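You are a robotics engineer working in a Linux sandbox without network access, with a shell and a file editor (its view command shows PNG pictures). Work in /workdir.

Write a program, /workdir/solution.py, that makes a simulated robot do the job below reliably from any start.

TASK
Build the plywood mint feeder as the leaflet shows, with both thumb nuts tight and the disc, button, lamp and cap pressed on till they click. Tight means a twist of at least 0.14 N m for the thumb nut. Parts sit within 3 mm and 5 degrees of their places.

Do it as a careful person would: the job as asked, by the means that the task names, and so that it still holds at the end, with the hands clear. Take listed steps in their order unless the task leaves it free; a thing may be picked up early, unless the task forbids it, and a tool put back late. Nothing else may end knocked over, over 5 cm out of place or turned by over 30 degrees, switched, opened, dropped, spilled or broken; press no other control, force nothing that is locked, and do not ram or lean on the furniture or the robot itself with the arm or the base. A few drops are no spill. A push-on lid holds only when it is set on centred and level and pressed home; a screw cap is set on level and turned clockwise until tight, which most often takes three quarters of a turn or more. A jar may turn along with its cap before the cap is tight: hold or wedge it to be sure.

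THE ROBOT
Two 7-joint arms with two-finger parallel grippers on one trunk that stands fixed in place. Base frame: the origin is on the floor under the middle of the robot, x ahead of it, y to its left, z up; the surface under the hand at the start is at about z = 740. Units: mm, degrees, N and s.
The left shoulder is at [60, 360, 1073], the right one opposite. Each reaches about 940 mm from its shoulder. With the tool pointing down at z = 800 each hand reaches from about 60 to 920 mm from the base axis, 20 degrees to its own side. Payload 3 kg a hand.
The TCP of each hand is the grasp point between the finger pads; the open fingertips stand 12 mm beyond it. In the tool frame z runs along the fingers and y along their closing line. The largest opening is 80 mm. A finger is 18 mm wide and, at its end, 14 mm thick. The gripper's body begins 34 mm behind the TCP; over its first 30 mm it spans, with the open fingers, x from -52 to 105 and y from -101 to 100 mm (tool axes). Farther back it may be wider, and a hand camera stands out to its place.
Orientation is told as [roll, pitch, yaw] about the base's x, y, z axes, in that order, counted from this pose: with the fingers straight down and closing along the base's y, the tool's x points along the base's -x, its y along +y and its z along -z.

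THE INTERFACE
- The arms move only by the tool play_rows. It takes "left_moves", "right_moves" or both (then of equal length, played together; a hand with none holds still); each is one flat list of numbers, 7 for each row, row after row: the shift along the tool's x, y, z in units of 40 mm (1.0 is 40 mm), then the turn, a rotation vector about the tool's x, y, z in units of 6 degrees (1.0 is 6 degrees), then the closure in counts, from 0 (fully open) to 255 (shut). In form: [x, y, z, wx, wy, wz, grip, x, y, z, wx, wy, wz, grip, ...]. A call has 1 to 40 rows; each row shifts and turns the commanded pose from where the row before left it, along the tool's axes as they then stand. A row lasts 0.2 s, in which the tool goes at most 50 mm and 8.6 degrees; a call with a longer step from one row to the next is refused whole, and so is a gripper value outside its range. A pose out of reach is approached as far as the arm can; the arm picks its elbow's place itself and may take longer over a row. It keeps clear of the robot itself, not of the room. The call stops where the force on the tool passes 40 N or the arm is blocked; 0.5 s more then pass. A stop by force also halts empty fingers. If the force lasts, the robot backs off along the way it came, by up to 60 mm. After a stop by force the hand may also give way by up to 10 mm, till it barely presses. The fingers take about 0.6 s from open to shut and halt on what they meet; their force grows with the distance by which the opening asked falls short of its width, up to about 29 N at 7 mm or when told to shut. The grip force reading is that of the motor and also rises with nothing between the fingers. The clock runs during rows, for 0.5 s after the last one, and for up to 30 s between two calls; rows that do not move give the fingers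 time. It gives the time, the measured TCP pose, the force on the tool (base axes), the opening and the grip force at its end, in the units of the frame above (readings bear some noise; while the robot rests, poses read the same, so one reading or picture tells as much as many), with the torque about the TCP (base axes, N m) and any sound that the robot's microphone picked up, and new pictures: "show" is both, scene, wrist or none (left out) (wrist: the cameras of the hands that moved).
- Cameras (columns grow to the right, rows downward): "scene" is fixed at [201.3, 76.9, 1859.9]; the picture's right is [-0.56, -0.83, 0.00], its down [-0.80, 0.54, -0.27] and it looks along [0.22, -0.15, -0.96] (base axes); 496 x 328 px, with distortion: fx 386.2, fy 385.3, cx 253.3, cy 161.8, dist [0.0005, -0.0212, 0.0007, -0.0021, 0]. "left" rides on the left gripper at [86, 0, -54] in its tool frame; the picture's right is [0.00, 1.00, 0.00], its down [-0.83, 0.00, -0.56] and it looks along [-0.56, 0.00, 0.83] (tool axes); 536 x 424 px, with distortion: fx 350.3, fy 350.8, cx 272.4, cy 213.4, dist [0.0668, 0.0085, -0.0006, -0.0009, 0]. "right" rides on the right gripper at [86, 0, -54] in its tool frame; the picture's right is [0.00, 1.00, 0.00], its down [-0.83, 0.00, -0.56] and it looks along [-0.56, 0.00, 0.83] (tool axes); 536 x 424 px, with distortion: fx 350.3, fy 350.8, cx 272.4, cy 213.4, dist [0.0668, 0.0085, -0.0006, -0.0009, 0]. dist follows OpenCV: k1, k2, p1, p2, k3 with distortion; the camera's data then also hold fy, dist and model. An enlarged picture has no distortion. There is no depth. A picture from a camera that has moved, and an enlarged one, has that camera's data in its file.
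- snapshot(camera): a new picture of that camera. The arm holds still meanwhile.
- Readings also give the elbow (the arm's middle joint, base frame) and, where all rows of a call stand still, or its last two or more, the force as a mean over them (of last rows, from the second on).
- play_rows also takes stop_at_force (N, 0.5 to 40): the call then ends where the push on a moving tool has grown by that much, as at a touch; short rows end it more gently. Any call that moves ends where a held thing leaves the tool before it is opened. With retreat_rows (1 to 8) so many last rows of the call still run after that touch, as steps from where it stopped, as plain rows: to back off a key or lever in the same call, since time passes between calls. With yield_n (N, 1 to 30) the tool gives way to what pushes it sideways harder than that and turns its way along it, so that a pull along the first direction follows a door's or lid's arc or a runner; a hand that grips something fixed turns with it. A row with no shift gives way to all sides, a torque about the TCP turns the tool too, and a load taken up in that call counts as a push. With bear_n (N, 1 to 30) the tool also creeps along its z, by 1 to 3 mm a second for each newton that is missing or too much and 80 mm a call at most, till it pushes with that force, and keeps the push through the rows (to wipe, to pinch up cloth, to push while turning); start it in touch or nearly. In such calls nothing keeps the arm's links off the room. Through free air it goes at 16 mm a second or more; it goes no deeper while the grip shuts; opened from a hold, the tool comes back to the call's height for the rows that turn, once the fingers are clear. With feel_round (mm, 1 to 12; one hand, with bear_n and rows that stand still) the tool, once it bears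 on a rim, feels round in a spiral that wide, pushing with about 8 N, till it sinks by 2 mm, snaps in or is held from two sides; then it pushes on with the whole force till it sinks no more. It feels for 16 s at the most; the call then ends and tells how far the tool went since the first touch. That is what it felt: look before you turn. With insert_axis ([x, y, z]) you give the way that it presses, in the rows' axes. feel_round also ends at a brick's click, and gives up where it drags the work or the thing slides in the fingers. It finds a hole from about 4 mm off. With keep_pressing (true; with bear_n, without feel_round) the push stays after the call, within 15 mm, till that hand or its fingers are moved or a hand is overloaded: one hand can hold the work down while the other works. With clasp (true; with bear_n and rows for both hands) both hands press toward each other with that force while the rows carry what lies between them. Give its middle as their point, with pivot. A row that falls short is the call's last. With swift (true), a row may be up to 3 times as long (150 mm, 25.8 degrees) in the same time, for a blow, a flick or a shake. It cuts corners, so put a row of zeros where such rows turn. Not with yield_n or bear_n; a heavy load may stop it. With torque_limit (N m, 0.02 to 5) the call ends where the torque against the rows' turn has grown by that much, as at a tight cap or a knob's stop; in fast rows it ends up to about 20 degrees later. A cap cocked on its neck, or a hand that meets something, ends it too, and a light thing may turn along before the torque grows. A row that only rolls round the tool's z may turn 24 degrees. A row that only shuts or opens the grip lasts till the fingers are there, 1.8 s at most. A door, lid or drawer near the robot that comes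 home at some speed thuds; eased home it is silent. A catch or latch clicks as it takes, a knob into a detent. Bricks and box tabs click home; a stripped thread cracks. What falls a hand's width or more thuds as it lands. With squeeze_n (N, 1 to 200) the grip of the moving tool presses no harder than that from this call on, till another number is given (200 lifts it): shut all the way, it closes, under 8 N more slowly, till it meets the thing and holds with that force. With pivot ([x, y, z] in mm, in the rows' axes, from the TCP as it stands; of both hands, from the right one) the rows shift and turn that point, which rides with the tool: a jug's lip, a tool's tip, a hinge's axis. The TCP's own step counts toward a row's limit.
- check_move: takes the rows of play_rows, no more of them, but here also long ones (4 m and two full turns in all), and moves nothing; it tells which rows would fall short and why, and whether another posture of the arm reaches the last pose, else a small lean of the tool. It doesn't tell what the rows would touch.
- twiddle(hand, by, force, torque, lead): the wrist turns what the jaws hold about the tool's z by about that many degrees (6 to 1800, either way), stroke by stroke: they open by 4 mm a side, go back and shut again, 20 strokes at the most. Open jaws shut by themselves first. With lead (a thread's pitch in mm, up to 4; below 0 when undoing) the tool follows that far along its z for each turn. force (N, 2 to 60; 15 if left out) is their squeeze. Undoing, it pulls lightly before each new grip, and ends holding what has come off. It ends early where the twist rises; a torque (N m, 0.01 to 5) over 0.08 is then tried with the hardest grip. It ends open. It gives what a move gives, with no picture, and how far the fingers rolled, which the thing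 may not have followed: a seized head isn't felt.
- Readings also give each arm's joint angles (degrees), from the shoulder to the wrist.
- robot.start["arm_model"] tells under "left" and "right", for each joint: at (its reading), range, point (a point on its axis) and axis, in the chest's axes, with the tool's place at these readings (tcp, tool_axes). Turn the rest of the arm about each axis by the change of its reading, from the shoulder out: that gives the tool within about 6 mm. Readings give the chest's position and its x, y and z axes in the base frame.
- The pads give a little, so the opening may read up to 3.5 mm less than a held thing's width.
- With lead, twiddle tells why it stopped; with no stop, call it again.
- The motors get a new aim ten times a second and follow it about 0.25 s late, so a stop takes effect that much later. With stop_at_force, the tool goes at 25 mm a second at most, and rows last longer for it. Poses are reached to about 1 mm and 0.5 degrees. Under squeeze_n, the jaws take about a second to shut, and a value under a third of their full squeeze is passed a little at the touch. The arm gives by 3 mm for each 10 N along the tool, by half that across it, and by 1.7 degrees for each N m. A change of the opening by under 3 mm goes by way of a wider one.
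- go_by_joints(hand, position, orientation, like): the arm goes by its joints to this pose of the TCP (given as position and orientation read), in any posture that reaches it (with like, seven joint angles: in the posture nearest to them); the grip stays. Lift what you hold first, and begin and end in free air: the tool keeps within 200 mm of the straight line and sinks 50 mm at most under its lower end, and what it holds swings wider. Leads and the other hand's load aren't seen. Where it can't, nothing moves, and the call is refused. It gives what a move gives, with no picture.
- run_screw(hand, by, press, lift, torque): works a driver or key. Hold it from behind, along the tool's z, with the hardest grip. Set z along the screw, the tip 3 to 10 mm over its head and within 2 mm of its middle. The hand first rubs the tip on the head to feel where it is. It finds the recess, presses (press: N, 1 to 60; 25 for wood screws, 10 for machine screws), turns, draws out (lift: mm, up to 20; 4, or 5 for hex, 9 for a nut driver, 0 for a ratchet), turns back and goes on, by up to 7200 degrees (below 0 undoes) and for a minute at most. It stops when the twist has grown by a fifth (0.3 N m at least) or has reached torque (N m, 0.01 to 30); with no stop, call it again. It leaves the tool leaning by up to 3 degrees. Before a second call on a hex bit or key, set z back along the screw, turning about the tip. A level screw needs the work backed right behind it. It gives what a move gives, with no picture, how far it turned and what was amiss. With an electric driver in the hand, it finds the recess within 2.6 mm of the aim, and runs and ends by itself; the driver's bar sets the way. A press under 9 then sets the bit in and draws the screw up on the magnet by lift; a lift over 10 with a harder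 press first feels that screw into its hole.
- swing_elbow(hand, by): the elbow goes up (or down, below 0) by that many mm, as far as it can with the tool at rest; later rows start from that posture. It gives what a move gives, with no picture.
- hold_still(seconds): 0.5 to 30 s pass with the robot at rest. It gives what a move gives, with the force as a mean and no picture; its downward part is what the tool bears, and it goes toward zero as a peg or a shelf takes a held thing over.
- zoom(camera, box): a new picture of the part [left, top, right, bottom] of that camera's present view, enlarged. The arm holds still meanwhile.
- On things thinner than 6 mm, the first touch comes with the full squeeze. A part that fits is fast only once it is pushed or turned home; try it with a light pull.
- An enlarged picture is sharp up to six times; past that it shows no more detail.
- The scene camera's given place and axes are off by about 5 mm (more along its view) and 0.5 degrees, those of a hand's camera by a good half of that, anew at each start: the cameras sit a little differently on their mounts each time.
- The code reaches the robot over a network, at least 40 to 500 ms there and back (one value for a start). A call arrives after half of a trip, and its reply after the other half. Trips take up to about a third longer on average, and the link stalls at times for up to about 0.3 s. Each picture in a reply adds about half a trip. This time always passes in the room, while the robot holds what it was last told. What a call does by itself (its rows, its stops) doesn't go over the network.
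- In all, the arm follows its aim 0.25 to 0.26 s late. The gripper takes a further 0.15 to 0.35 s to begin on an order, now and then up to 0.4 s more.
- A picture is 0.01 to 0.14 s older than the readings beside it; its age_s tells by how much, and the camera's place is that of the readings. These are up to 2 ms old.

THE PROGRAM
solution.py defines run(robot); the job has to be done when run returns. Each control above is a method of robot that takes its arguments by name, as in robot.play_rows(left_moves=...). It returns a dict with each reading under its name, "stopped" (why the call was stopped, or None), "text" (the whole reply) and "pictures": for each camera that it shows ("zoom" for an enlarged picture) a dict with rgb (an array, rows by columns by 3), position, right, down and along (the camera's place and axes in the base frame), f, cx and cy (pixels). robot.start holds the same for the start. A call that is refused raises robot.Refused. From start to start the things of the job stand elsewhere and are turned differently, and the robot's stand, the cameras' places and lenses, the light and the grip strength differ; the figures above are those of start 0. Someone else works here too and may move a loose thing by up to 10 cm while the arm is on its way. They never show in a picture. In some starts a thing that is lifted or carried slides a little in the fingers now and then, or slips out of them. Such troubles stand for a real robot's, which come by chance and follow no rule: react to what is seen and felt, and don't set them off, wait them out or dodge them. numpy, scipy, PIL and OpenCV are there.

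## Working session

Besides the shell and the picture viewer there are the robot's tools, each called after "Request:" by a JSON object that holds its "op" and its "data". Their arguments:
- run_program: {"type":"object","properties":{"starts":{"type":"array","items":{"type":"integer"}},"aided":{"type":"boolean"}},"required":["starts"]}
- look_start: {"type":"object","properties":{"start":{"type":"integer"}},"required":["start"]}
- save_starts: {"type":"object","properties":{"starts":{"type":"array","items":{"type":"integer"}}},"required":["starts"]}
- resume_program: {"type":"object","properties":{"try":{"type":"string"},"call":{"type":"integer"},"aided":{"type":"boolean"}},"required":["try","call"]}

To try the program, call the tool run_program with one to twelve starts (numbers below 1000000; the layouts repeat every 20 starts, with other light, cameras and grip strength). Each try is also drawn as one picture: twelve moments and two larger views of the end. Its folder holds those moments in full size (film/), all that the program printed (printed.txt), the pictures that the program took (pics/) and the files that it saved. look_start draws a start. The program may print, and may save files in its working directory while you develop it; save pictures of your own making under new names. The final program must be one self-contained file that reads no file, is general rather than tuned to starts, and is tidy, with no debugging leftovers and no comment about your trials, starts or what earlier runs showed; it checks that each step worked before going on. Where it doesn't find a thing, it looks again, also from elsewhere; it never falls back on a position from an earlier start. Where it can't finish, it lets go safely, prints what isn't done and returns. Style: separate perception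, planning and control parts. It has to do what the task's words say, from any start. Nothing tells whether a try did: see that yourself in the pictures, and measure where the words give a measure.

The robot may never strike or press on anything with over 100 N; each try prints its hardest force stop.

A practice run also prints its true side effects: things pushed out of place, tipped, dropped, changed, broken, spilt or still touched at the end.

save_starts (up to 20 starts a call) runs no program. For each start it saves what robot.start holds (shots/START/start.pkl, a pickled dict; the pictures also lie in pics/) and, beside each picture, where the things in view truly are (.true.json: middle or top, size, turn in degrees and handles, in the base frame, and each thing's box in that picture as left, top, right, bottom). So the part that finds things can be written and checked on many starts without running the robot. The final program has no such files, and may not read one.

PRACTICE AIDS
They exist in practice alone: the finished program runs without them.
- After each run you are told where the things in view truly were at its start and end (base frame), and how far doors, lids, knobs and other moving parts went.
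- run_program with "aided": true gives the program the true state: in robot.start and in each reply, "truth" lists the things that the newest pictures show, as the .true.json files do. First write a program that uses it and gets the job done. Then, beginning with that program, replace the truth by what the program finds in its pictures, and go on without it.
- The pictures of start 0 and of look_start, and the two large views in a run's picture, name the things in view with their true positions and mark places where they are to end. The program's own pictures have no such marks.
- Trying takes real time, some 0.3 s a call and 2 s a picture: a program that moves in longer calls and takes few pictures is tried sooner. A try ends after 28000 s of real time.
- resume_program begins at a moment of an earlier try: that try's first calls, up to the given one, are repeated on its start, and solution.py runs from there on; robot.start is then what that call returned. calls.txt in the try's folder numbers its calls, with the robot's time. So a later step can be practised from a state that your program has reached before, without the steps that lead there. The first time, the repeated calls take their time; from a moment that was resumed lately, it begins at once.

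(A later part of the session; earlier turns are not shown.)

```bash
cd /workdir && ls && wc -l src/* && cat src/b_models.py
```

```text
__pycache__
bak
cal.pkl
colours.pkl
core.py
core0.py
dbg.py
dev.py
drops.py
e1.py
e2.py
e3.py
e4.py
e5.py
ed.py
exp0.py
ins.py
lg.py
lib0.py
lq.py
meas.py
mk.py
mont.py
ms.py
o1.txt
o2.txt
p1.txt
p2.txt
pics
rg.py
runs
shots
sl.py
solution.py
src
start0
stress.py
sv.py
t1.py
t10.py
t11.py
t12.py
t13.py
t14.py
t15.py
t16.py
t17.py
t18.py
t19.py
t2.py
t20.py
t21.py
t22.py
t23.py
t24.py
t25.py
t26.py
t27.py
t28.py
t29.py
t3.py
t30.py
t31.py
t32.py
t33.py
t34.py
t35.py
t36.py
t37.py
t38.py
t39.py
t4.py
t40.py
t41.py
t5.py
t6.py
t7.py
t8.py
t9.py
v
vw.py
   191 src/a_geometry.py
   262 src/b_models.py
   249 src/c_perception.py
   379 src/d_search.py
   222 src/e_scene.py
   528 src/f_planning.py
   296 src/g_control.py
   358 src/h_task.py
  2485 total


# ======================================================================================
# Models of the parts, of the fixtures and of the hand
# ======================================================================================

# Colours of level surfaces once a picture is balanced on the table, and the share that upright ones keep.
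COLOURS = {
    "table": ((68, 86, 104), 0.5),
    "wood": ((153, 128, 88), 0.54),
    "cut": ((64, 50, 37), 0.65),
    "white": ((155, 150, 141), 0.6),
    "paper": ((148, 145, 136), 1.0),
    "clear": ((100, 108, 114), 0.82),
    "black": ((42, 43, 45), 0.5),
    "grey": ((72, 73, 75), 0.45),
    "rack": ((48, 47, 47), 0.58),
    "steel": ((143, 138, 128), 0.65),
    "brass": ((150, 122, 50), 0.5),
    "blue": ((47, 56, 97), 0.62),
    "circuit": ((38, 66, 45), 0.5),
    "red": ((133, 48, 41), 0.58),
    "green": ((48, 103, 56), 0.65),
    "orange": ((163, 93, 40), 0.55),
    "slate": ((36, 44, 52), 0.5),
    "label": ((48, 53, 58), 0.5),
    "print": ((82, 86, 88), 0.5),
    "shade": ((30, 34, 40), 0.8),
    "hand": ((25, 25, 25), 0.8),
}
MATERIAL = {name: k for k, name in enumerate(COLOURS)}
ALONG_X = frame((0, 0, 0), [[0, 0, 1], [1, 0, 0], [0, 1, 0]])
ALONG_Y = frame((0, 0, 0), [[1, 0, 0], [0, 0, -1], [0, 1, 0]])
LEAN = 27
SLOTS = [(x, y) for x in (-1, 1) for y in (-1, 1)]
PINS = [(30 * x, 13.5 * y) for x, y in SLOTS]
STUDS = [(26, -57), (26, 57)]


def ring(outer, inner, low, high, material, x=0.0, y=0.0, exact=True):
    holes = [circle(inner, x, y)] if inner else []
    return Solid(circle(outer, x, y), low, high, material, holes=holes, exact=exact)


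def block(length, width, low, high, material, x=0.0, y=0.0, exact=True):
    return Solid(box(length, width, x, y), low, high, material, exact=exact)


def plywood(outline, low, high, holes=(), at=np.eye(4)):
    return Solid(outline, low, high, "wood", "cut", holes, at)


def base_solids():
    slots = [box(6.4, 20.4, 50 * x, 36 * y) for x, y in SLOTS]
    return [plywood(box(210, 150, corner=6), 0, 7, slots),
            plywood(box(210, 150, corner=6), 7, 12, slots + [circle(53.1, -10, -36), box(27.6, 49.7, -78, 0)]),
            *[ring(6, 0, 12, 17, "brass", x, y + 34, False) for x, y in PINS],
            *[ring(2.6, 0, 17, 22, "brass", x, y + 34, False) for x, y in PINS]]


def deck_solids():
    holes = [box(6.4, 16.4, 50 * x, 32 * y) for x, y in SLOTS]
    holes += [circle(15.4, -10, 0), circle(24.5, -10, -36), circle(16.6, 73, -22), circle(16.6, 73, 22)]
    return [plywood(box(180, 144, corner=6), 0, 6, holes),
            ring(26.8, 17.7, 6, 6.3, "red", 73, -22), ring(26.8, 17.7, 6, 6.3, "green", 73, 22),
            *[ring(4.7, 0, 6, 45.2, "steel", x, y) for x, y in STUDS]]


def wall_solids():
    half = [(26, 9), (26, 0), (46, 0), (46, 9), (67, 9), (67, 86), (65, 88), (59, 88), (57.3, 86), (57.3, 73),
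            (50.8, 73), (50.8, 86), (49, 88), (17, 88), (15.3, 86), (15.3, 70)]
    return [plywood(mirrored(half), -3, 3, [circle(30, 0, 40.5)], ALONG_X),
            *[block(5, 15, 88, 94, "wood", 0, y, False) for y in (-32, 32)]]


def brace_solids():
    half = [(46.75, 0), (46.75, 15), (53.25, 15), (53.25, 0), (65, 0), (65, 30)]
    return [plywood(mirrored(half), -3, 3, at=ALONG_Y)]


def plate_solids():
    half = [(46.5, -21), (46.5, -15), (62, -15), (62, 15), (46.5, 15), (46.5, 21)]
    return [plywood(mirrored(half), 0, 6, [box(41, 21)])]


def board_solids():
    return [Solid(box(68, 46), 0, 1.6, "circuit", holes=[circle(3.2, x, y) for x, y in PINS]),
            block(15.8, 11.8, 1.6, 12, "steel", -28, 0), block(33.9, 8.5, 1.6, 5.6, "black", 10.1, -7.2),
            *[block(45.8, 2.6, 1.6, 9.8, "black", 2.2, y) for y in (-21, 21)],
            block(9.5, 4, 1.6, 5.6, "steel", -7, 6.6, False),
            *[ring(5.5, 0, 1.6, 8.7, "steel", x, 7.5, False) for x in (8, 16.6)]]


def battery_solids():
    return [Solid(box(26, 17.4, 0, 8.7, 1.5), -22.5, 19.3, "slate", at=ALONG_Y),
            Solid(box(45, 17.4, 1.5, 8.7, 1.5), -11.5, 11.5, "slate", at=ALONG_X),
            block(25.3, 8.8, 17, 17.5, "white", 0, -16.3), block(24, 34, 17, 17.5, "label", 0, 5.1, False),
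            block(19, 9.5, 17.5, 17.6, "print", 0, 9, False),
            *[Solid(circle(size, x, 8.7), 20.5, 24.1, "steel", at=ALONG_Y) for size, x in ((7.6, 6.4), (6, -6.4))]]


def knob_solids(colour):
    return [ring(13.5, 0, 0, 1.3, "black", exact=False), ring(15.6, 0, 1.3, 18, "black"),
            ring(19.6, 0, 18, 20.9, "steel")] + {
        "red": [ring(15.8, 0, 20.9, 31.2, colour)],
        "green": [ring(15.8, 0, 20.9, 27.5, colour), ring(10, 0, 27.5, 32, colour, exact=False)]}[colour]


def riser_solids(spacing, length, height):
    return [block(spacing - 8, 12, 0, 4, "grey"),
            *[block(8, length, 0, height, "grey", sign * spacing / 2) for sign in (-1, 1)],
            *[ring(6, 0, 4, 4.5, "steel", sign * (spacing / 2 - 10), exact=False) for sign in (-1, 1)]]


SOLIDS = {
    "base": base_solids(),
    "deck": deck_solids(),
    "wall": wall_solids(),
    "brace": brace_solids(),
    "plate": plate_solids(),
    "board": board_solids(),
    "button": knob_solids("red"),
    "lamp": knob_solids("green"),
    "dish": [ring(51.8, 0, 0, 3.2, "white"), ring(51.8, 45.9, 3.2, 20.1, "white")],
    "battery": battery_solids(),
    "servo": [block(39.2, 19.6, 0, 37.3, "blue"), block(52.9, 18.8, 26.6, 29.2, "blue"),
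              ring(12.2, 0, 37.3, 41.8, "blue", -10), ring(5.7, 0, 41.8, 52, "brass", -10)],
    "disc": [plywood(circle(103.9), 0, 5, [circle(23.7, 36)]), ring(21.9, 0, 5, 16.9, "white")],
    "spacer": [ring(12.9, 5.8, 0, 25, "black")],
    "bridge": [plywood(box(40, 138, corner=3), 0, 6, [circle(28.7)] + [circle(5.7, 0, y) for _, y in STUDS])],
    "nut": [ring(12, 5.7, 0, 4, "brass", exact=False), ring(19.6, 5.7, 4, 14, "brass")],
    "tube": [ring(27.9, 25, 0, 85, "clear"), ring(34.9, 27.9, 24.4, 29.2, "white")],
    "cap": [ring(33.9, 28.5, 0, 8, "orange"), ring(33.9, 0, 8, 11.9, "orange")],
    "leaflet": [Solid(box(3, 420, 1.5), 0, 300, "paper", at=pose(z=1, pitch=LEAN)), block(190, 420, 0, 2, "paper", 95)],
    "wall rack": [Solid(box(84, 119, corner=3), 0, 12, "rack")],
    "brace rack": [Solid(box(145, 74, corner=4), 0, 12, "rack")],
    "board riser": riser_solids(36, 34, 10),
    "plate riser": riser_solids(70, 34, 16),
    "deck riser": riser_solids(70, 100, 22),
    "bump": [block(18, 14, 0, 1, "hand", exact=False)],
    "holder": [Solid(box(74, 124, corner=3), 0, 30, "grey",
                     holes=[box(21.5, 41.5, 0, 25), circle(17, -22, -35), circle(17, 22, -35)]),
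               block(70, 120, 0, 3.4, "shade", exact=False), block(74, 90, 0, 5, "grey", 0, -107),
               *[ring(5, 0, 5, 13, "grey", 22 * x, -110 + 21 * y, False) for x, y in SLOTS]],
}

FURNITURE = ("leaflet", "holder", "base", "board riser")
ROUND = ("dish", "button", "lamp", "spacer", "nut", "tube", "cap")
TWO_FOLD = ("wall", "brace", "plate", "bridge", "board riser")
# Parts that stand only in a rack, and parts that are the same upside down, with their heights.
RACKED = ("wall", "brace")
REVERSIBLE = {"plate": 6, "bridge": 6, "spacer": 25}
# The heights of the racks and risers on which the kit holds some of its parts.
STANDS = {"wall": 3, "brace": 3, "board": 10, "plate": 16, "bridge": 16, "deck": 22}
# The riser under each flat part, and how it is turned against the part.
RISERS = {"board": ("board riser", 0), "plate": ("plate riser", 0), "bridge": ("plate riser", 90),
          "deck": ("deck riser", 0)}
# The ways in which a part can rest other than upright, as pitch and roll.
TUMBLED = {
    "dish": [(0, 180)],
    "battery": [(90, 0), (-90, 0), (0, 180)],
    "wall": [(90, 0)],
    "brace": [(0, 90)],
    "servo": [(0, 90), (0, -90)],
    "button": [(0, 85), (0, 180)],
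    "lamp": [(0, 85)],
    "disc": [(0, 163)],
    "spacer": [(0, 90)],
    "nut": [(0, 90), (0, 180)],
    "tube": [(0, 94), (0, 180)],
    "cap": [(0, 90), (0, 180)],
}


# What stands on the table, from the large to the small, which is the order in which it is looked for.
KIT = {"leaflet": 1, "base": 1, "deck": 1, "holder": 1, "wall": 2, "disc": 1, "bridge": 1, "plate": 1, "brace": 2,
       "board": 1, "dish": 1, "cap": 1, "servo": 1, "tube": 1, "battery": 1, "nut": 2, "button": 1, "lamp": 1,
       "spacer": 2}


class Step:
    """A step of the leaflet.

    The part has its seat on the base and is located by its mate.  It goes in by the depth called entry,
    is pushed with the given forces if it has to be, and ends at rest, with a click or screwed down.
    """

    def __init__(self, kind, seat, mate, entry, end="rest", pushes=(8, 12)):
        self.kind, self.seat, self.mate = kind, pose(*seat), mate
        self.entry, self.end, self.pushes = entry, end, pushes
        self.turns = range(0, 360, 30 if kind in ROUND else 180 if kind in TWO_FOLD else 360)


STEPS = [
    Step("dish", (-10, -36, 7), "base", 5),
    Step("battery", (-78, 0, 7), "base", 5),
    Step("board", (0, 34, 17), "base", 5),
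    *[Step("wall", (x, 0, 3.5), "base", 9) for x in (50, -50)],
    *[Step("brace", (0, y, 61.5), "base", 30) for y in (54, -54)],
    Step("plate", (0, 0, 73.5), "base", 18),
    Step("servo", (0, 0, 53), "plate", 27),
    Step("deck", (0, 0, 91.7), "base", 6),
    Step("button", (73, -22, 79.8), "deck", 18, "click", (6, 8)),
    Step("lamp", (73, 22, 79.8), "deck", 18, "click", (6, 8)),
    Step("disc", (-10, 0, 98.5), "servo", 8, "click", (8, 14, 20)),
    *[Step("spacer", (x, y, 97.7), "deck", 39) for x, y in STUDS],
    Step("bridge", (26, 0, 122.5), "deck", 14),
    *[Step("nut", (x, y, 128.5), "deck", 9, "screw", (8,)) for x, y in STUDS],
    Step("tube", (26, 0, 104), "bridge", 25, pushes=(6, 8)),
    Step("cap", (26, 0, 181), "tube", 10, "click", (8, 14, 20)),
]
# How far above its seat a nut rests on the start of its thread.
THREAD = 4.8


def rests(kind):
    return [pose(pitch=pitch, roll=roll) for pitch, roll in [(0, 0), *TUMBLED.get(kind, ())]]


class Thing:
    """A part or a fixture, and where it is believed to be."""

    clouds = {}

    def __init__(self, kind, T, solids=None):
        self.kind, self.T = kind, T
        self.solids = solids or SOLIDS[kind]
        self.radius = max(norm(abs(solid.bounds).max(0)) + norm(solid.at[:3, 3]) for solid in self.solids)

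    @property
    def shape(self):
        """Points on the surface, in the thing's own frame."""
        if self.kind not in self.clouds:
            self.clouds[self.kind] = np.vstack([apply(solid.at, solid.cloud(4.0)) for solid in self.solids])
        return self.clouds[self.kind]

    @property
    def cloud(self):
        return apply(self.T, self.shape)

    @property
    def middle(self):
        cloud = self.cloud
        return (cloud.min(0) + cloud.max(0)) / 2

    @property
    def bulk(self):
        """About the area that the thing shows from any side."""
        return np.prod(np.ptp(self.shape, axis=0)) ** (2 / 3)

    @property
    def upright(self):
        return tilt_of(self.T) < 20


def hand_model(tool, width):
    """The fingers, for what they hide from the hand's camera."""
    solids = []
    for sign in (-1, 1):
        solids.append(block(19, 15, -7, 12.5, "hand", 0, sign * (width / 2 + 7), False))
        solids.append(block(23, 28, -40, -5, "hand", 0, sign * (width / 2 + 13.5), False))
    return Thing("hand", tool, solids)
```

```bash
cd /workdir && cat src/c_perception.py
```

```text
# ======================================================================================
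# Perception: pictures, edge fitting and camera calibration
# ======================================================================================

DOWN = np.diag([-1.0, 1.0, -1.0, 1.0])
MOUNT = np.array([86.0, 0.0, -54.0])
ALBEDO = np.array([colour for colour, _ in COLOURS.values()], np.float32)
UPRIGHT = np.array([share for _, share in COLOURS.values()], np.float32)


def shaded(material, level):
    """The colours of surfaces whose normals point upward by so much."""
    return ALBEDO[material] * (UPRIGHT[material] + (1 - UPRIGHT[material]) * np.clip(level, 0, 1))[..., None]


def tool_pose(reply, side):
    roll, pitch, yaw = reply[side + "_orientation"]
    return pose(*reply[side + "_position"], yaw, pitch, roll) @ DOWN


def picture_pose(picture):
    return frame(picture["position"], np.c_[picture["right"], picture["down"], picture["along"]])


class Camera:
    """A hand camera: its mount as told, and what calibration adds to it."""

    def __init__(self, start, side):
        self.lens = start["pictures"][side]
        tool = tool_pose(start, side)
        seen = inv(tool) @ picture_pose(self.lens)
        self.mount = frame(MOUNT, seen[:3, :3])
        self.offset = tool[:3, :3] @ (seen[:3, 3] - self.mount[:3, 3])
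        self.error = np.zeros(6)
        self.gain = np.ones(3)


class View:
    """A picture without distortion, together with the hand that took it."""

    def __init__(self, picture, camera, width):
        self.camera, self.width = camera, width
        self.focus = np.array([picture["f"], picture.get("fy", picture["f"])])
        self.centre = np.array([picture["cx"], picture["cy"]])
        self.raw = np.float32(picture["rgb"])
        self.size = np.array(self.raw.shape[1::-1])
        if "dist" in picture:
            dist, corner = np.array(picture["dist"]), norm(self.size / 2 / self.focus)
            given = np.vstack([np.c_[np.diag(self.focus), self.centre], UP])
            self.focus = self.focus * max(1, 1 + 0.8 * dist[0] * corner ** 2 + 0.8 * dist[1] * corner ** 4)
            wanted = np.vstack([np.c_[np.diag(self.focus), self.centre], UP])
            maps = cv2.initUndistortRectifyMap(given, dist, None, wanted, tuple(self.size), cv2.CV_32FC1)
            self.raw = cv2.remap(self.raw, *maps, cv2.INTER_CUBIC, borderMode=cv2.BORDER_REPLICATE)
        self.smooth = cv2.GaussianBlur(self.raw, (0, 0), 0.8)
        self.told = shifted(picture_pose(picture), -camera.offset)
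        self.tool = self.told @ inv(camera.mount)

    @property
    def T(self):
        return self.told @ twist(self.camera.error)

    def project(self, points):
        local = apply(inv(self.T), points)
        return local[..., :2] / np.maximum(local[..., 2:], 1e-3) * self.focus + self.centre

    def rays(self, pixels):
        """Rays of unit depth."""
        return np.c_[(pixels - self.centre) / self.focus, np.ones(len(pixels))] @ self.T[:3, :3].T

    def inside(self, pixels, margin=0.0):
        return ((pixels >= margin) & (pixels <= self.size - 1 - margin)).all(-1)

    def colours(self, pixels):
        pixels = np.float32(pixels)
        return self.camera.gain * cv2.remap(self.smooth, pixels[..., 0], pixels[..., 1], cv2.INTER_LINEAR,
                                            borderMode=cv2.BORDER_REPLICATE)

    def render(self, pixels, things):
        """Depth, material, colour and index of the thing that the models show at these pixels."""
        eye, rays = self.T[:3, 3], self.rays(pixels)
        depth = np.full(len(rays), 1e4)
        material = np.zeros(len(rays), int)
        level = np.ones(len(rays))
        owner = np.full(len(rays), -1)
        directions = unit(rays)
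        for k, thing in enumerate([*things, hand_model(self.tool, self.width)]):
            to = thing.T[:3, 3] - eye
            near = np.flatnonzero(to @ to - (directions @ to) ** 2 < thing.radius ** 2)
            for solid in thing.solids if len(near) else ():
                T = thing.T @ solid.at
                index, far, normal, side = solid.cast(apply(inv(T), eye), rays[near] @ T[:3, :3], depth[near])
                index = near[index]
                depth[index], owner[index], level[index] = far, k, normal @ T[2, :3]
                material[index] = np.where(side, MATERIAL[solid.side], MATERIAL[solid.face])
        return depth, material, shaded(material, level), owner


class Edges:
    """The edges that a thing should show in a view, and how the picture responds across each."""

    STEP = 0.5

    def __init__(self, view, thing, others, reach):
        self.view = view
        eye = view.T[:3, 3]
        scale = view.focus[0] / norm(thing.T[:3, 3] - eye)
        points, directions = [], []
        for solid in thing.solids:
            if solid.exact:
                step = max(4 / scale, thing.radius / 60)
                p, d = solid.edges(apply(inv(thing.T @ solid.at), eye), step)
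                points.append(apply(solid.at, p))
                directions.append(d @ solid.at[:3, :3].T)
        points, directions = np.vstack(points), np.vstack(directions)
        world = apply(thing.T, points)
        pixels = view.project(world)
        along = view.project(apply(thing.T, points + 0.1 * directions)) - pixels
        keep = view.inside(pixels, 4) & (norm(along, axis=1) > 0.015 * scale)
        points, world, pixels, across = points[keep], world[keep], pixels[keep], unit(along[keep])[:, ::-1] * [1, -1]
        depth = apply(inv(view.T), world)[:, 2]
        sides = np.vstack([pixels + k * across for k in (-1.3, 1.3, -0.2, 0.2)])
        far, material, colour, _ = (a.reshape(4, len(pixels), *a.shape[1:])
                                    for a in view.render(sides, [thing, *others]))
        weights, contrast = self.telling_colour(colour[0], colour[1])
        keep = ((far[2:].max(0) > depth - 0.7) & (far[2:].min(0) < depth + 0.7 + 2 / scale)
                & (material != MATERIAL["hand"]).all(0) & (contrast > 1.6))
        self.points, self.pixels, self.across = points[keep], pixels[keep], across[keep]
        self.materials = material[:2, keep].T
        self.weight = np.minimum(contrast[keep] / 6, 1)
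        self.scale = view.focus[0] / depth[keep]
        self.half = int(min(reach * scale + 3, 120) / self.STEP)
        self.response = self.respond(weights[keep]) if keep.any() else np.zeros((0, 2 * self.half + 1))

    @staticmethod
    def telling_colour(first, second):
        """The mix of channels that tells two colours apart whatever the shade, and how well it does."""
        spread = 16 * np.eye(3) + sum(0.04 * c[:, :, None] * c[:, None] + 0.001 * (c ** 2)[:, :, None] * np.eye(3)
                                      for c in (first, second))
        weights = np.linalg.solve(spread, (second - first)[..., None])[..., 0]
        contrast = (weights * (second - first)).sum(1)
        return weights / np.maximum(contrast, 1e-6)[:, None], np.sqrt(contrast)

    def respond(self, weights):
        s = np.arange(-self.half - 2, self.half + 3) * self.STEP
        line = self.pixels[:, None] + self.across[:, None] * s[:, None]
        profile = (self.view.colours(line) * weights[:, None]).sum(2)
        return (profile[:, 4:] - profile[:, :-4]) * self.view.inside(line[:, 2:-2], 1)

    def offsets(self, T):
        """How far across each edge the model moves if the thing is at T, in pixels."""
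        return ((self.view.project(apply(T, self.points)) - self.pixels) * self.across).sum(1)

    def support(self, offsets, blur):
        """How well the picture shows edges at each row of offsets."""
        peaks = np.float32(np.clip(self.response / 0.3, 0, 1.5) ** 0.7)
        width = blur * np.median(self.scale) / self.STEP
        if width > 0.7:
            peaks = cv2.dilate(peaks, np.ones((1, 2 * int(width / 2) + 1)))
            peaks = cv2.GaussianBlur(peaks, (2 * int(2 * width) + 1, 1), width / 1.5)
        column = np.clip(np.rint(offsets / self.STEP).astype(int) + self.half, 0, 2 * self.half)
        return peaks[np.arange(len(peaks)), column] @ self.weight

    def nearest(self, offsets, window):
        """The offsets of the edges found within a window round those given, and how clear each is, from 0 to 1."""
        s = (np.arange(2 * self.half + 1) - self.half) * self.STEP
        r = self.response
        peak = np.zeros(r.shape, bool)
        peak[:, 1:-1] = (r[:, 1:-1] >= r[:, :-2]) & (r[:, 1:-1] > r[:, 2:]) & (r[:, 1:-1] > 0.09)
        away = (s - offsets[:, None]) / window[:, None]
        merit = np.where(peak & (abs(away) < 1), r * (1 - 0.6 * away ** 2), 0)
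        row, k = np.arange(len(r)), np.clip(merit.argmax(1), 1, len(s) - 2)
        a, b, c = r[row, k - 1], r[row, k], r[row, k + 1]
        between = np.clip(0.5 * (a - c) / np.minimum(a - 2 * b + c, -1e-6), -1, 1)
        return s[k] + self.STEP * between, np.minimum(b / 0.22, 1) * (merit.max(1) > 0)


def fit(thing, views, others, spread, about=None):
    """Moves a thing to where its edges are seen and returns the share of them that were found.

    The spread tells how far it may be off in the six directions of the frame called about.
    """
    spread = np.maximum(np.array(spread, float), 1e-3)
    about = frame(thing.T[:3, 3], np.eye(3)) if about is None else about
    local = inv(about) @ thing.T
    lever = np.r_[1, 1, 1, np.radians([thing.radius + norm(local[:3, 3])] * 3)]
    chance = np.random.default_rng(0)
    x, quality = np.zeros(6), 0.0
    doubt = min(2.5 * norm(spread * lever), 30.0)

    def placed(v):
        return about @ twist(v) @ local

    for reach in [r for r in (doubt, doubt / 2, doubt / 5) if r > 1.2] + [1.2, 0.6]:
        thing.T = placed(x)
        sets = [e for e in (Edges(view, thing, others, reach) for view in views) if len(e.points) > 4]
        if not sets:
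            return 0.0
        slopes = [np.stack([e.offsets(placed(x + 0.01 * d)) * 100 for d in np.eye(6)], 1) for e in sets]
        step = np.zeros(6)
        for share in (1, 0.4, 0.15) if reach > 0.6 else ():
            tries = step + chance.normal(size=(700, 6)) * spread * share * min(1.2, 2 * reach / doubt)
            tries[0] = step
            merit = sum(e.support(tries @ J.T, reach * share / 8) for e, J in zip(sets, slopes))
            merit = merit / sum(e.weight.sum() for e in sets) - 0.006 * (((x + tries) / spread) ** 2).sum(1)
            step = tries[merit.argmax()]
        for window in (0.6, 0.4, 0.3):
            A, b = np.diag(spread ** -2), -x / spread ** 2
            found = 0.0
            for e, J in zip(sets, slopes):
                limit = np.maximum(window * e.scale, 1.5 + window)
                seen, clear = e.nearest(J @ step, limit)
                noise = np.maximum(0.05 * e.scale, 0.35)
                w = e.weight * clear / (noise ** 2 + (seen - J @ step) ** 2) * min(0.3, 60 / len(J))
                A, b = A + J.T @ (J * w[:, None]), b + J.T @ (seen * w)
                found += e.weight @ (clear * (abs(seen - J @ step) < np.maximum(0.3 * e.scale, 1.0)))
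            step = np.linalg.solve(A, b)
        x = x + step
        quality = found / sum(e.weight.sum() for e in sets)
    thing.T = placed(x)
    return quality


def calibrate(sightings, world):
    """Finds the cameras' errors together with the poses of level things that they saw from several sides."""
    cameras = list({view.camera: 0 for _, view in sightings})
    things = list({thing: 0 for thing, _ in sightings})
    poses = [thing.T for thing in things]
    x = np.r_[np.ravel([camera.error for camera in cameras]), np.zeros(4 * len(things))]
    prior = np.r_[np.tile([4, 4, 8, 0.4, 0.4, 0.4], len(cameras)), np.tile([20, 20, 10, 20], len(things))]

    def misfit(v):
        for k, camera in enumerate(cameras):
            camera.error = v[6 * k:6 * k + 6]
        for thing, T, (dx, dy, dz, turn) in zip(things, poses, v[6 * len(cameras):].reshape(-1, 4)):
            thing.T = shifted(T, (dx, dy, dz)) @ pose(yaw=turn)
        return np.concatenate([((e.offsets(thing.T) - seen) * e.weight * clear)[clear > 0]
                               for thing, e, seen, clear in matches] + [v / prior])

    for alone in (True, False):
        matches = []
        for thing, view in sightings:
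            copy, others = Thing(thing.kind, thing.T), [other for other in world if other is not thing]
            if not alone or fit(copy, [view], others, (3, 3, 4, 0.3, 0.3, 1)) > 0.4:
                e = Edges(view, copy, others, 0.6)
                matches.append((thing, e, *e.nearest(np.zeros(len(e.points)), np.maximum(0.4 * e.scale, 1.5))))
        x = least_squares(misfit, x, loss="soft_l1", f_scale=0.3, x_scale=prior).x
    return np.median(abs(misfit(x)))
```

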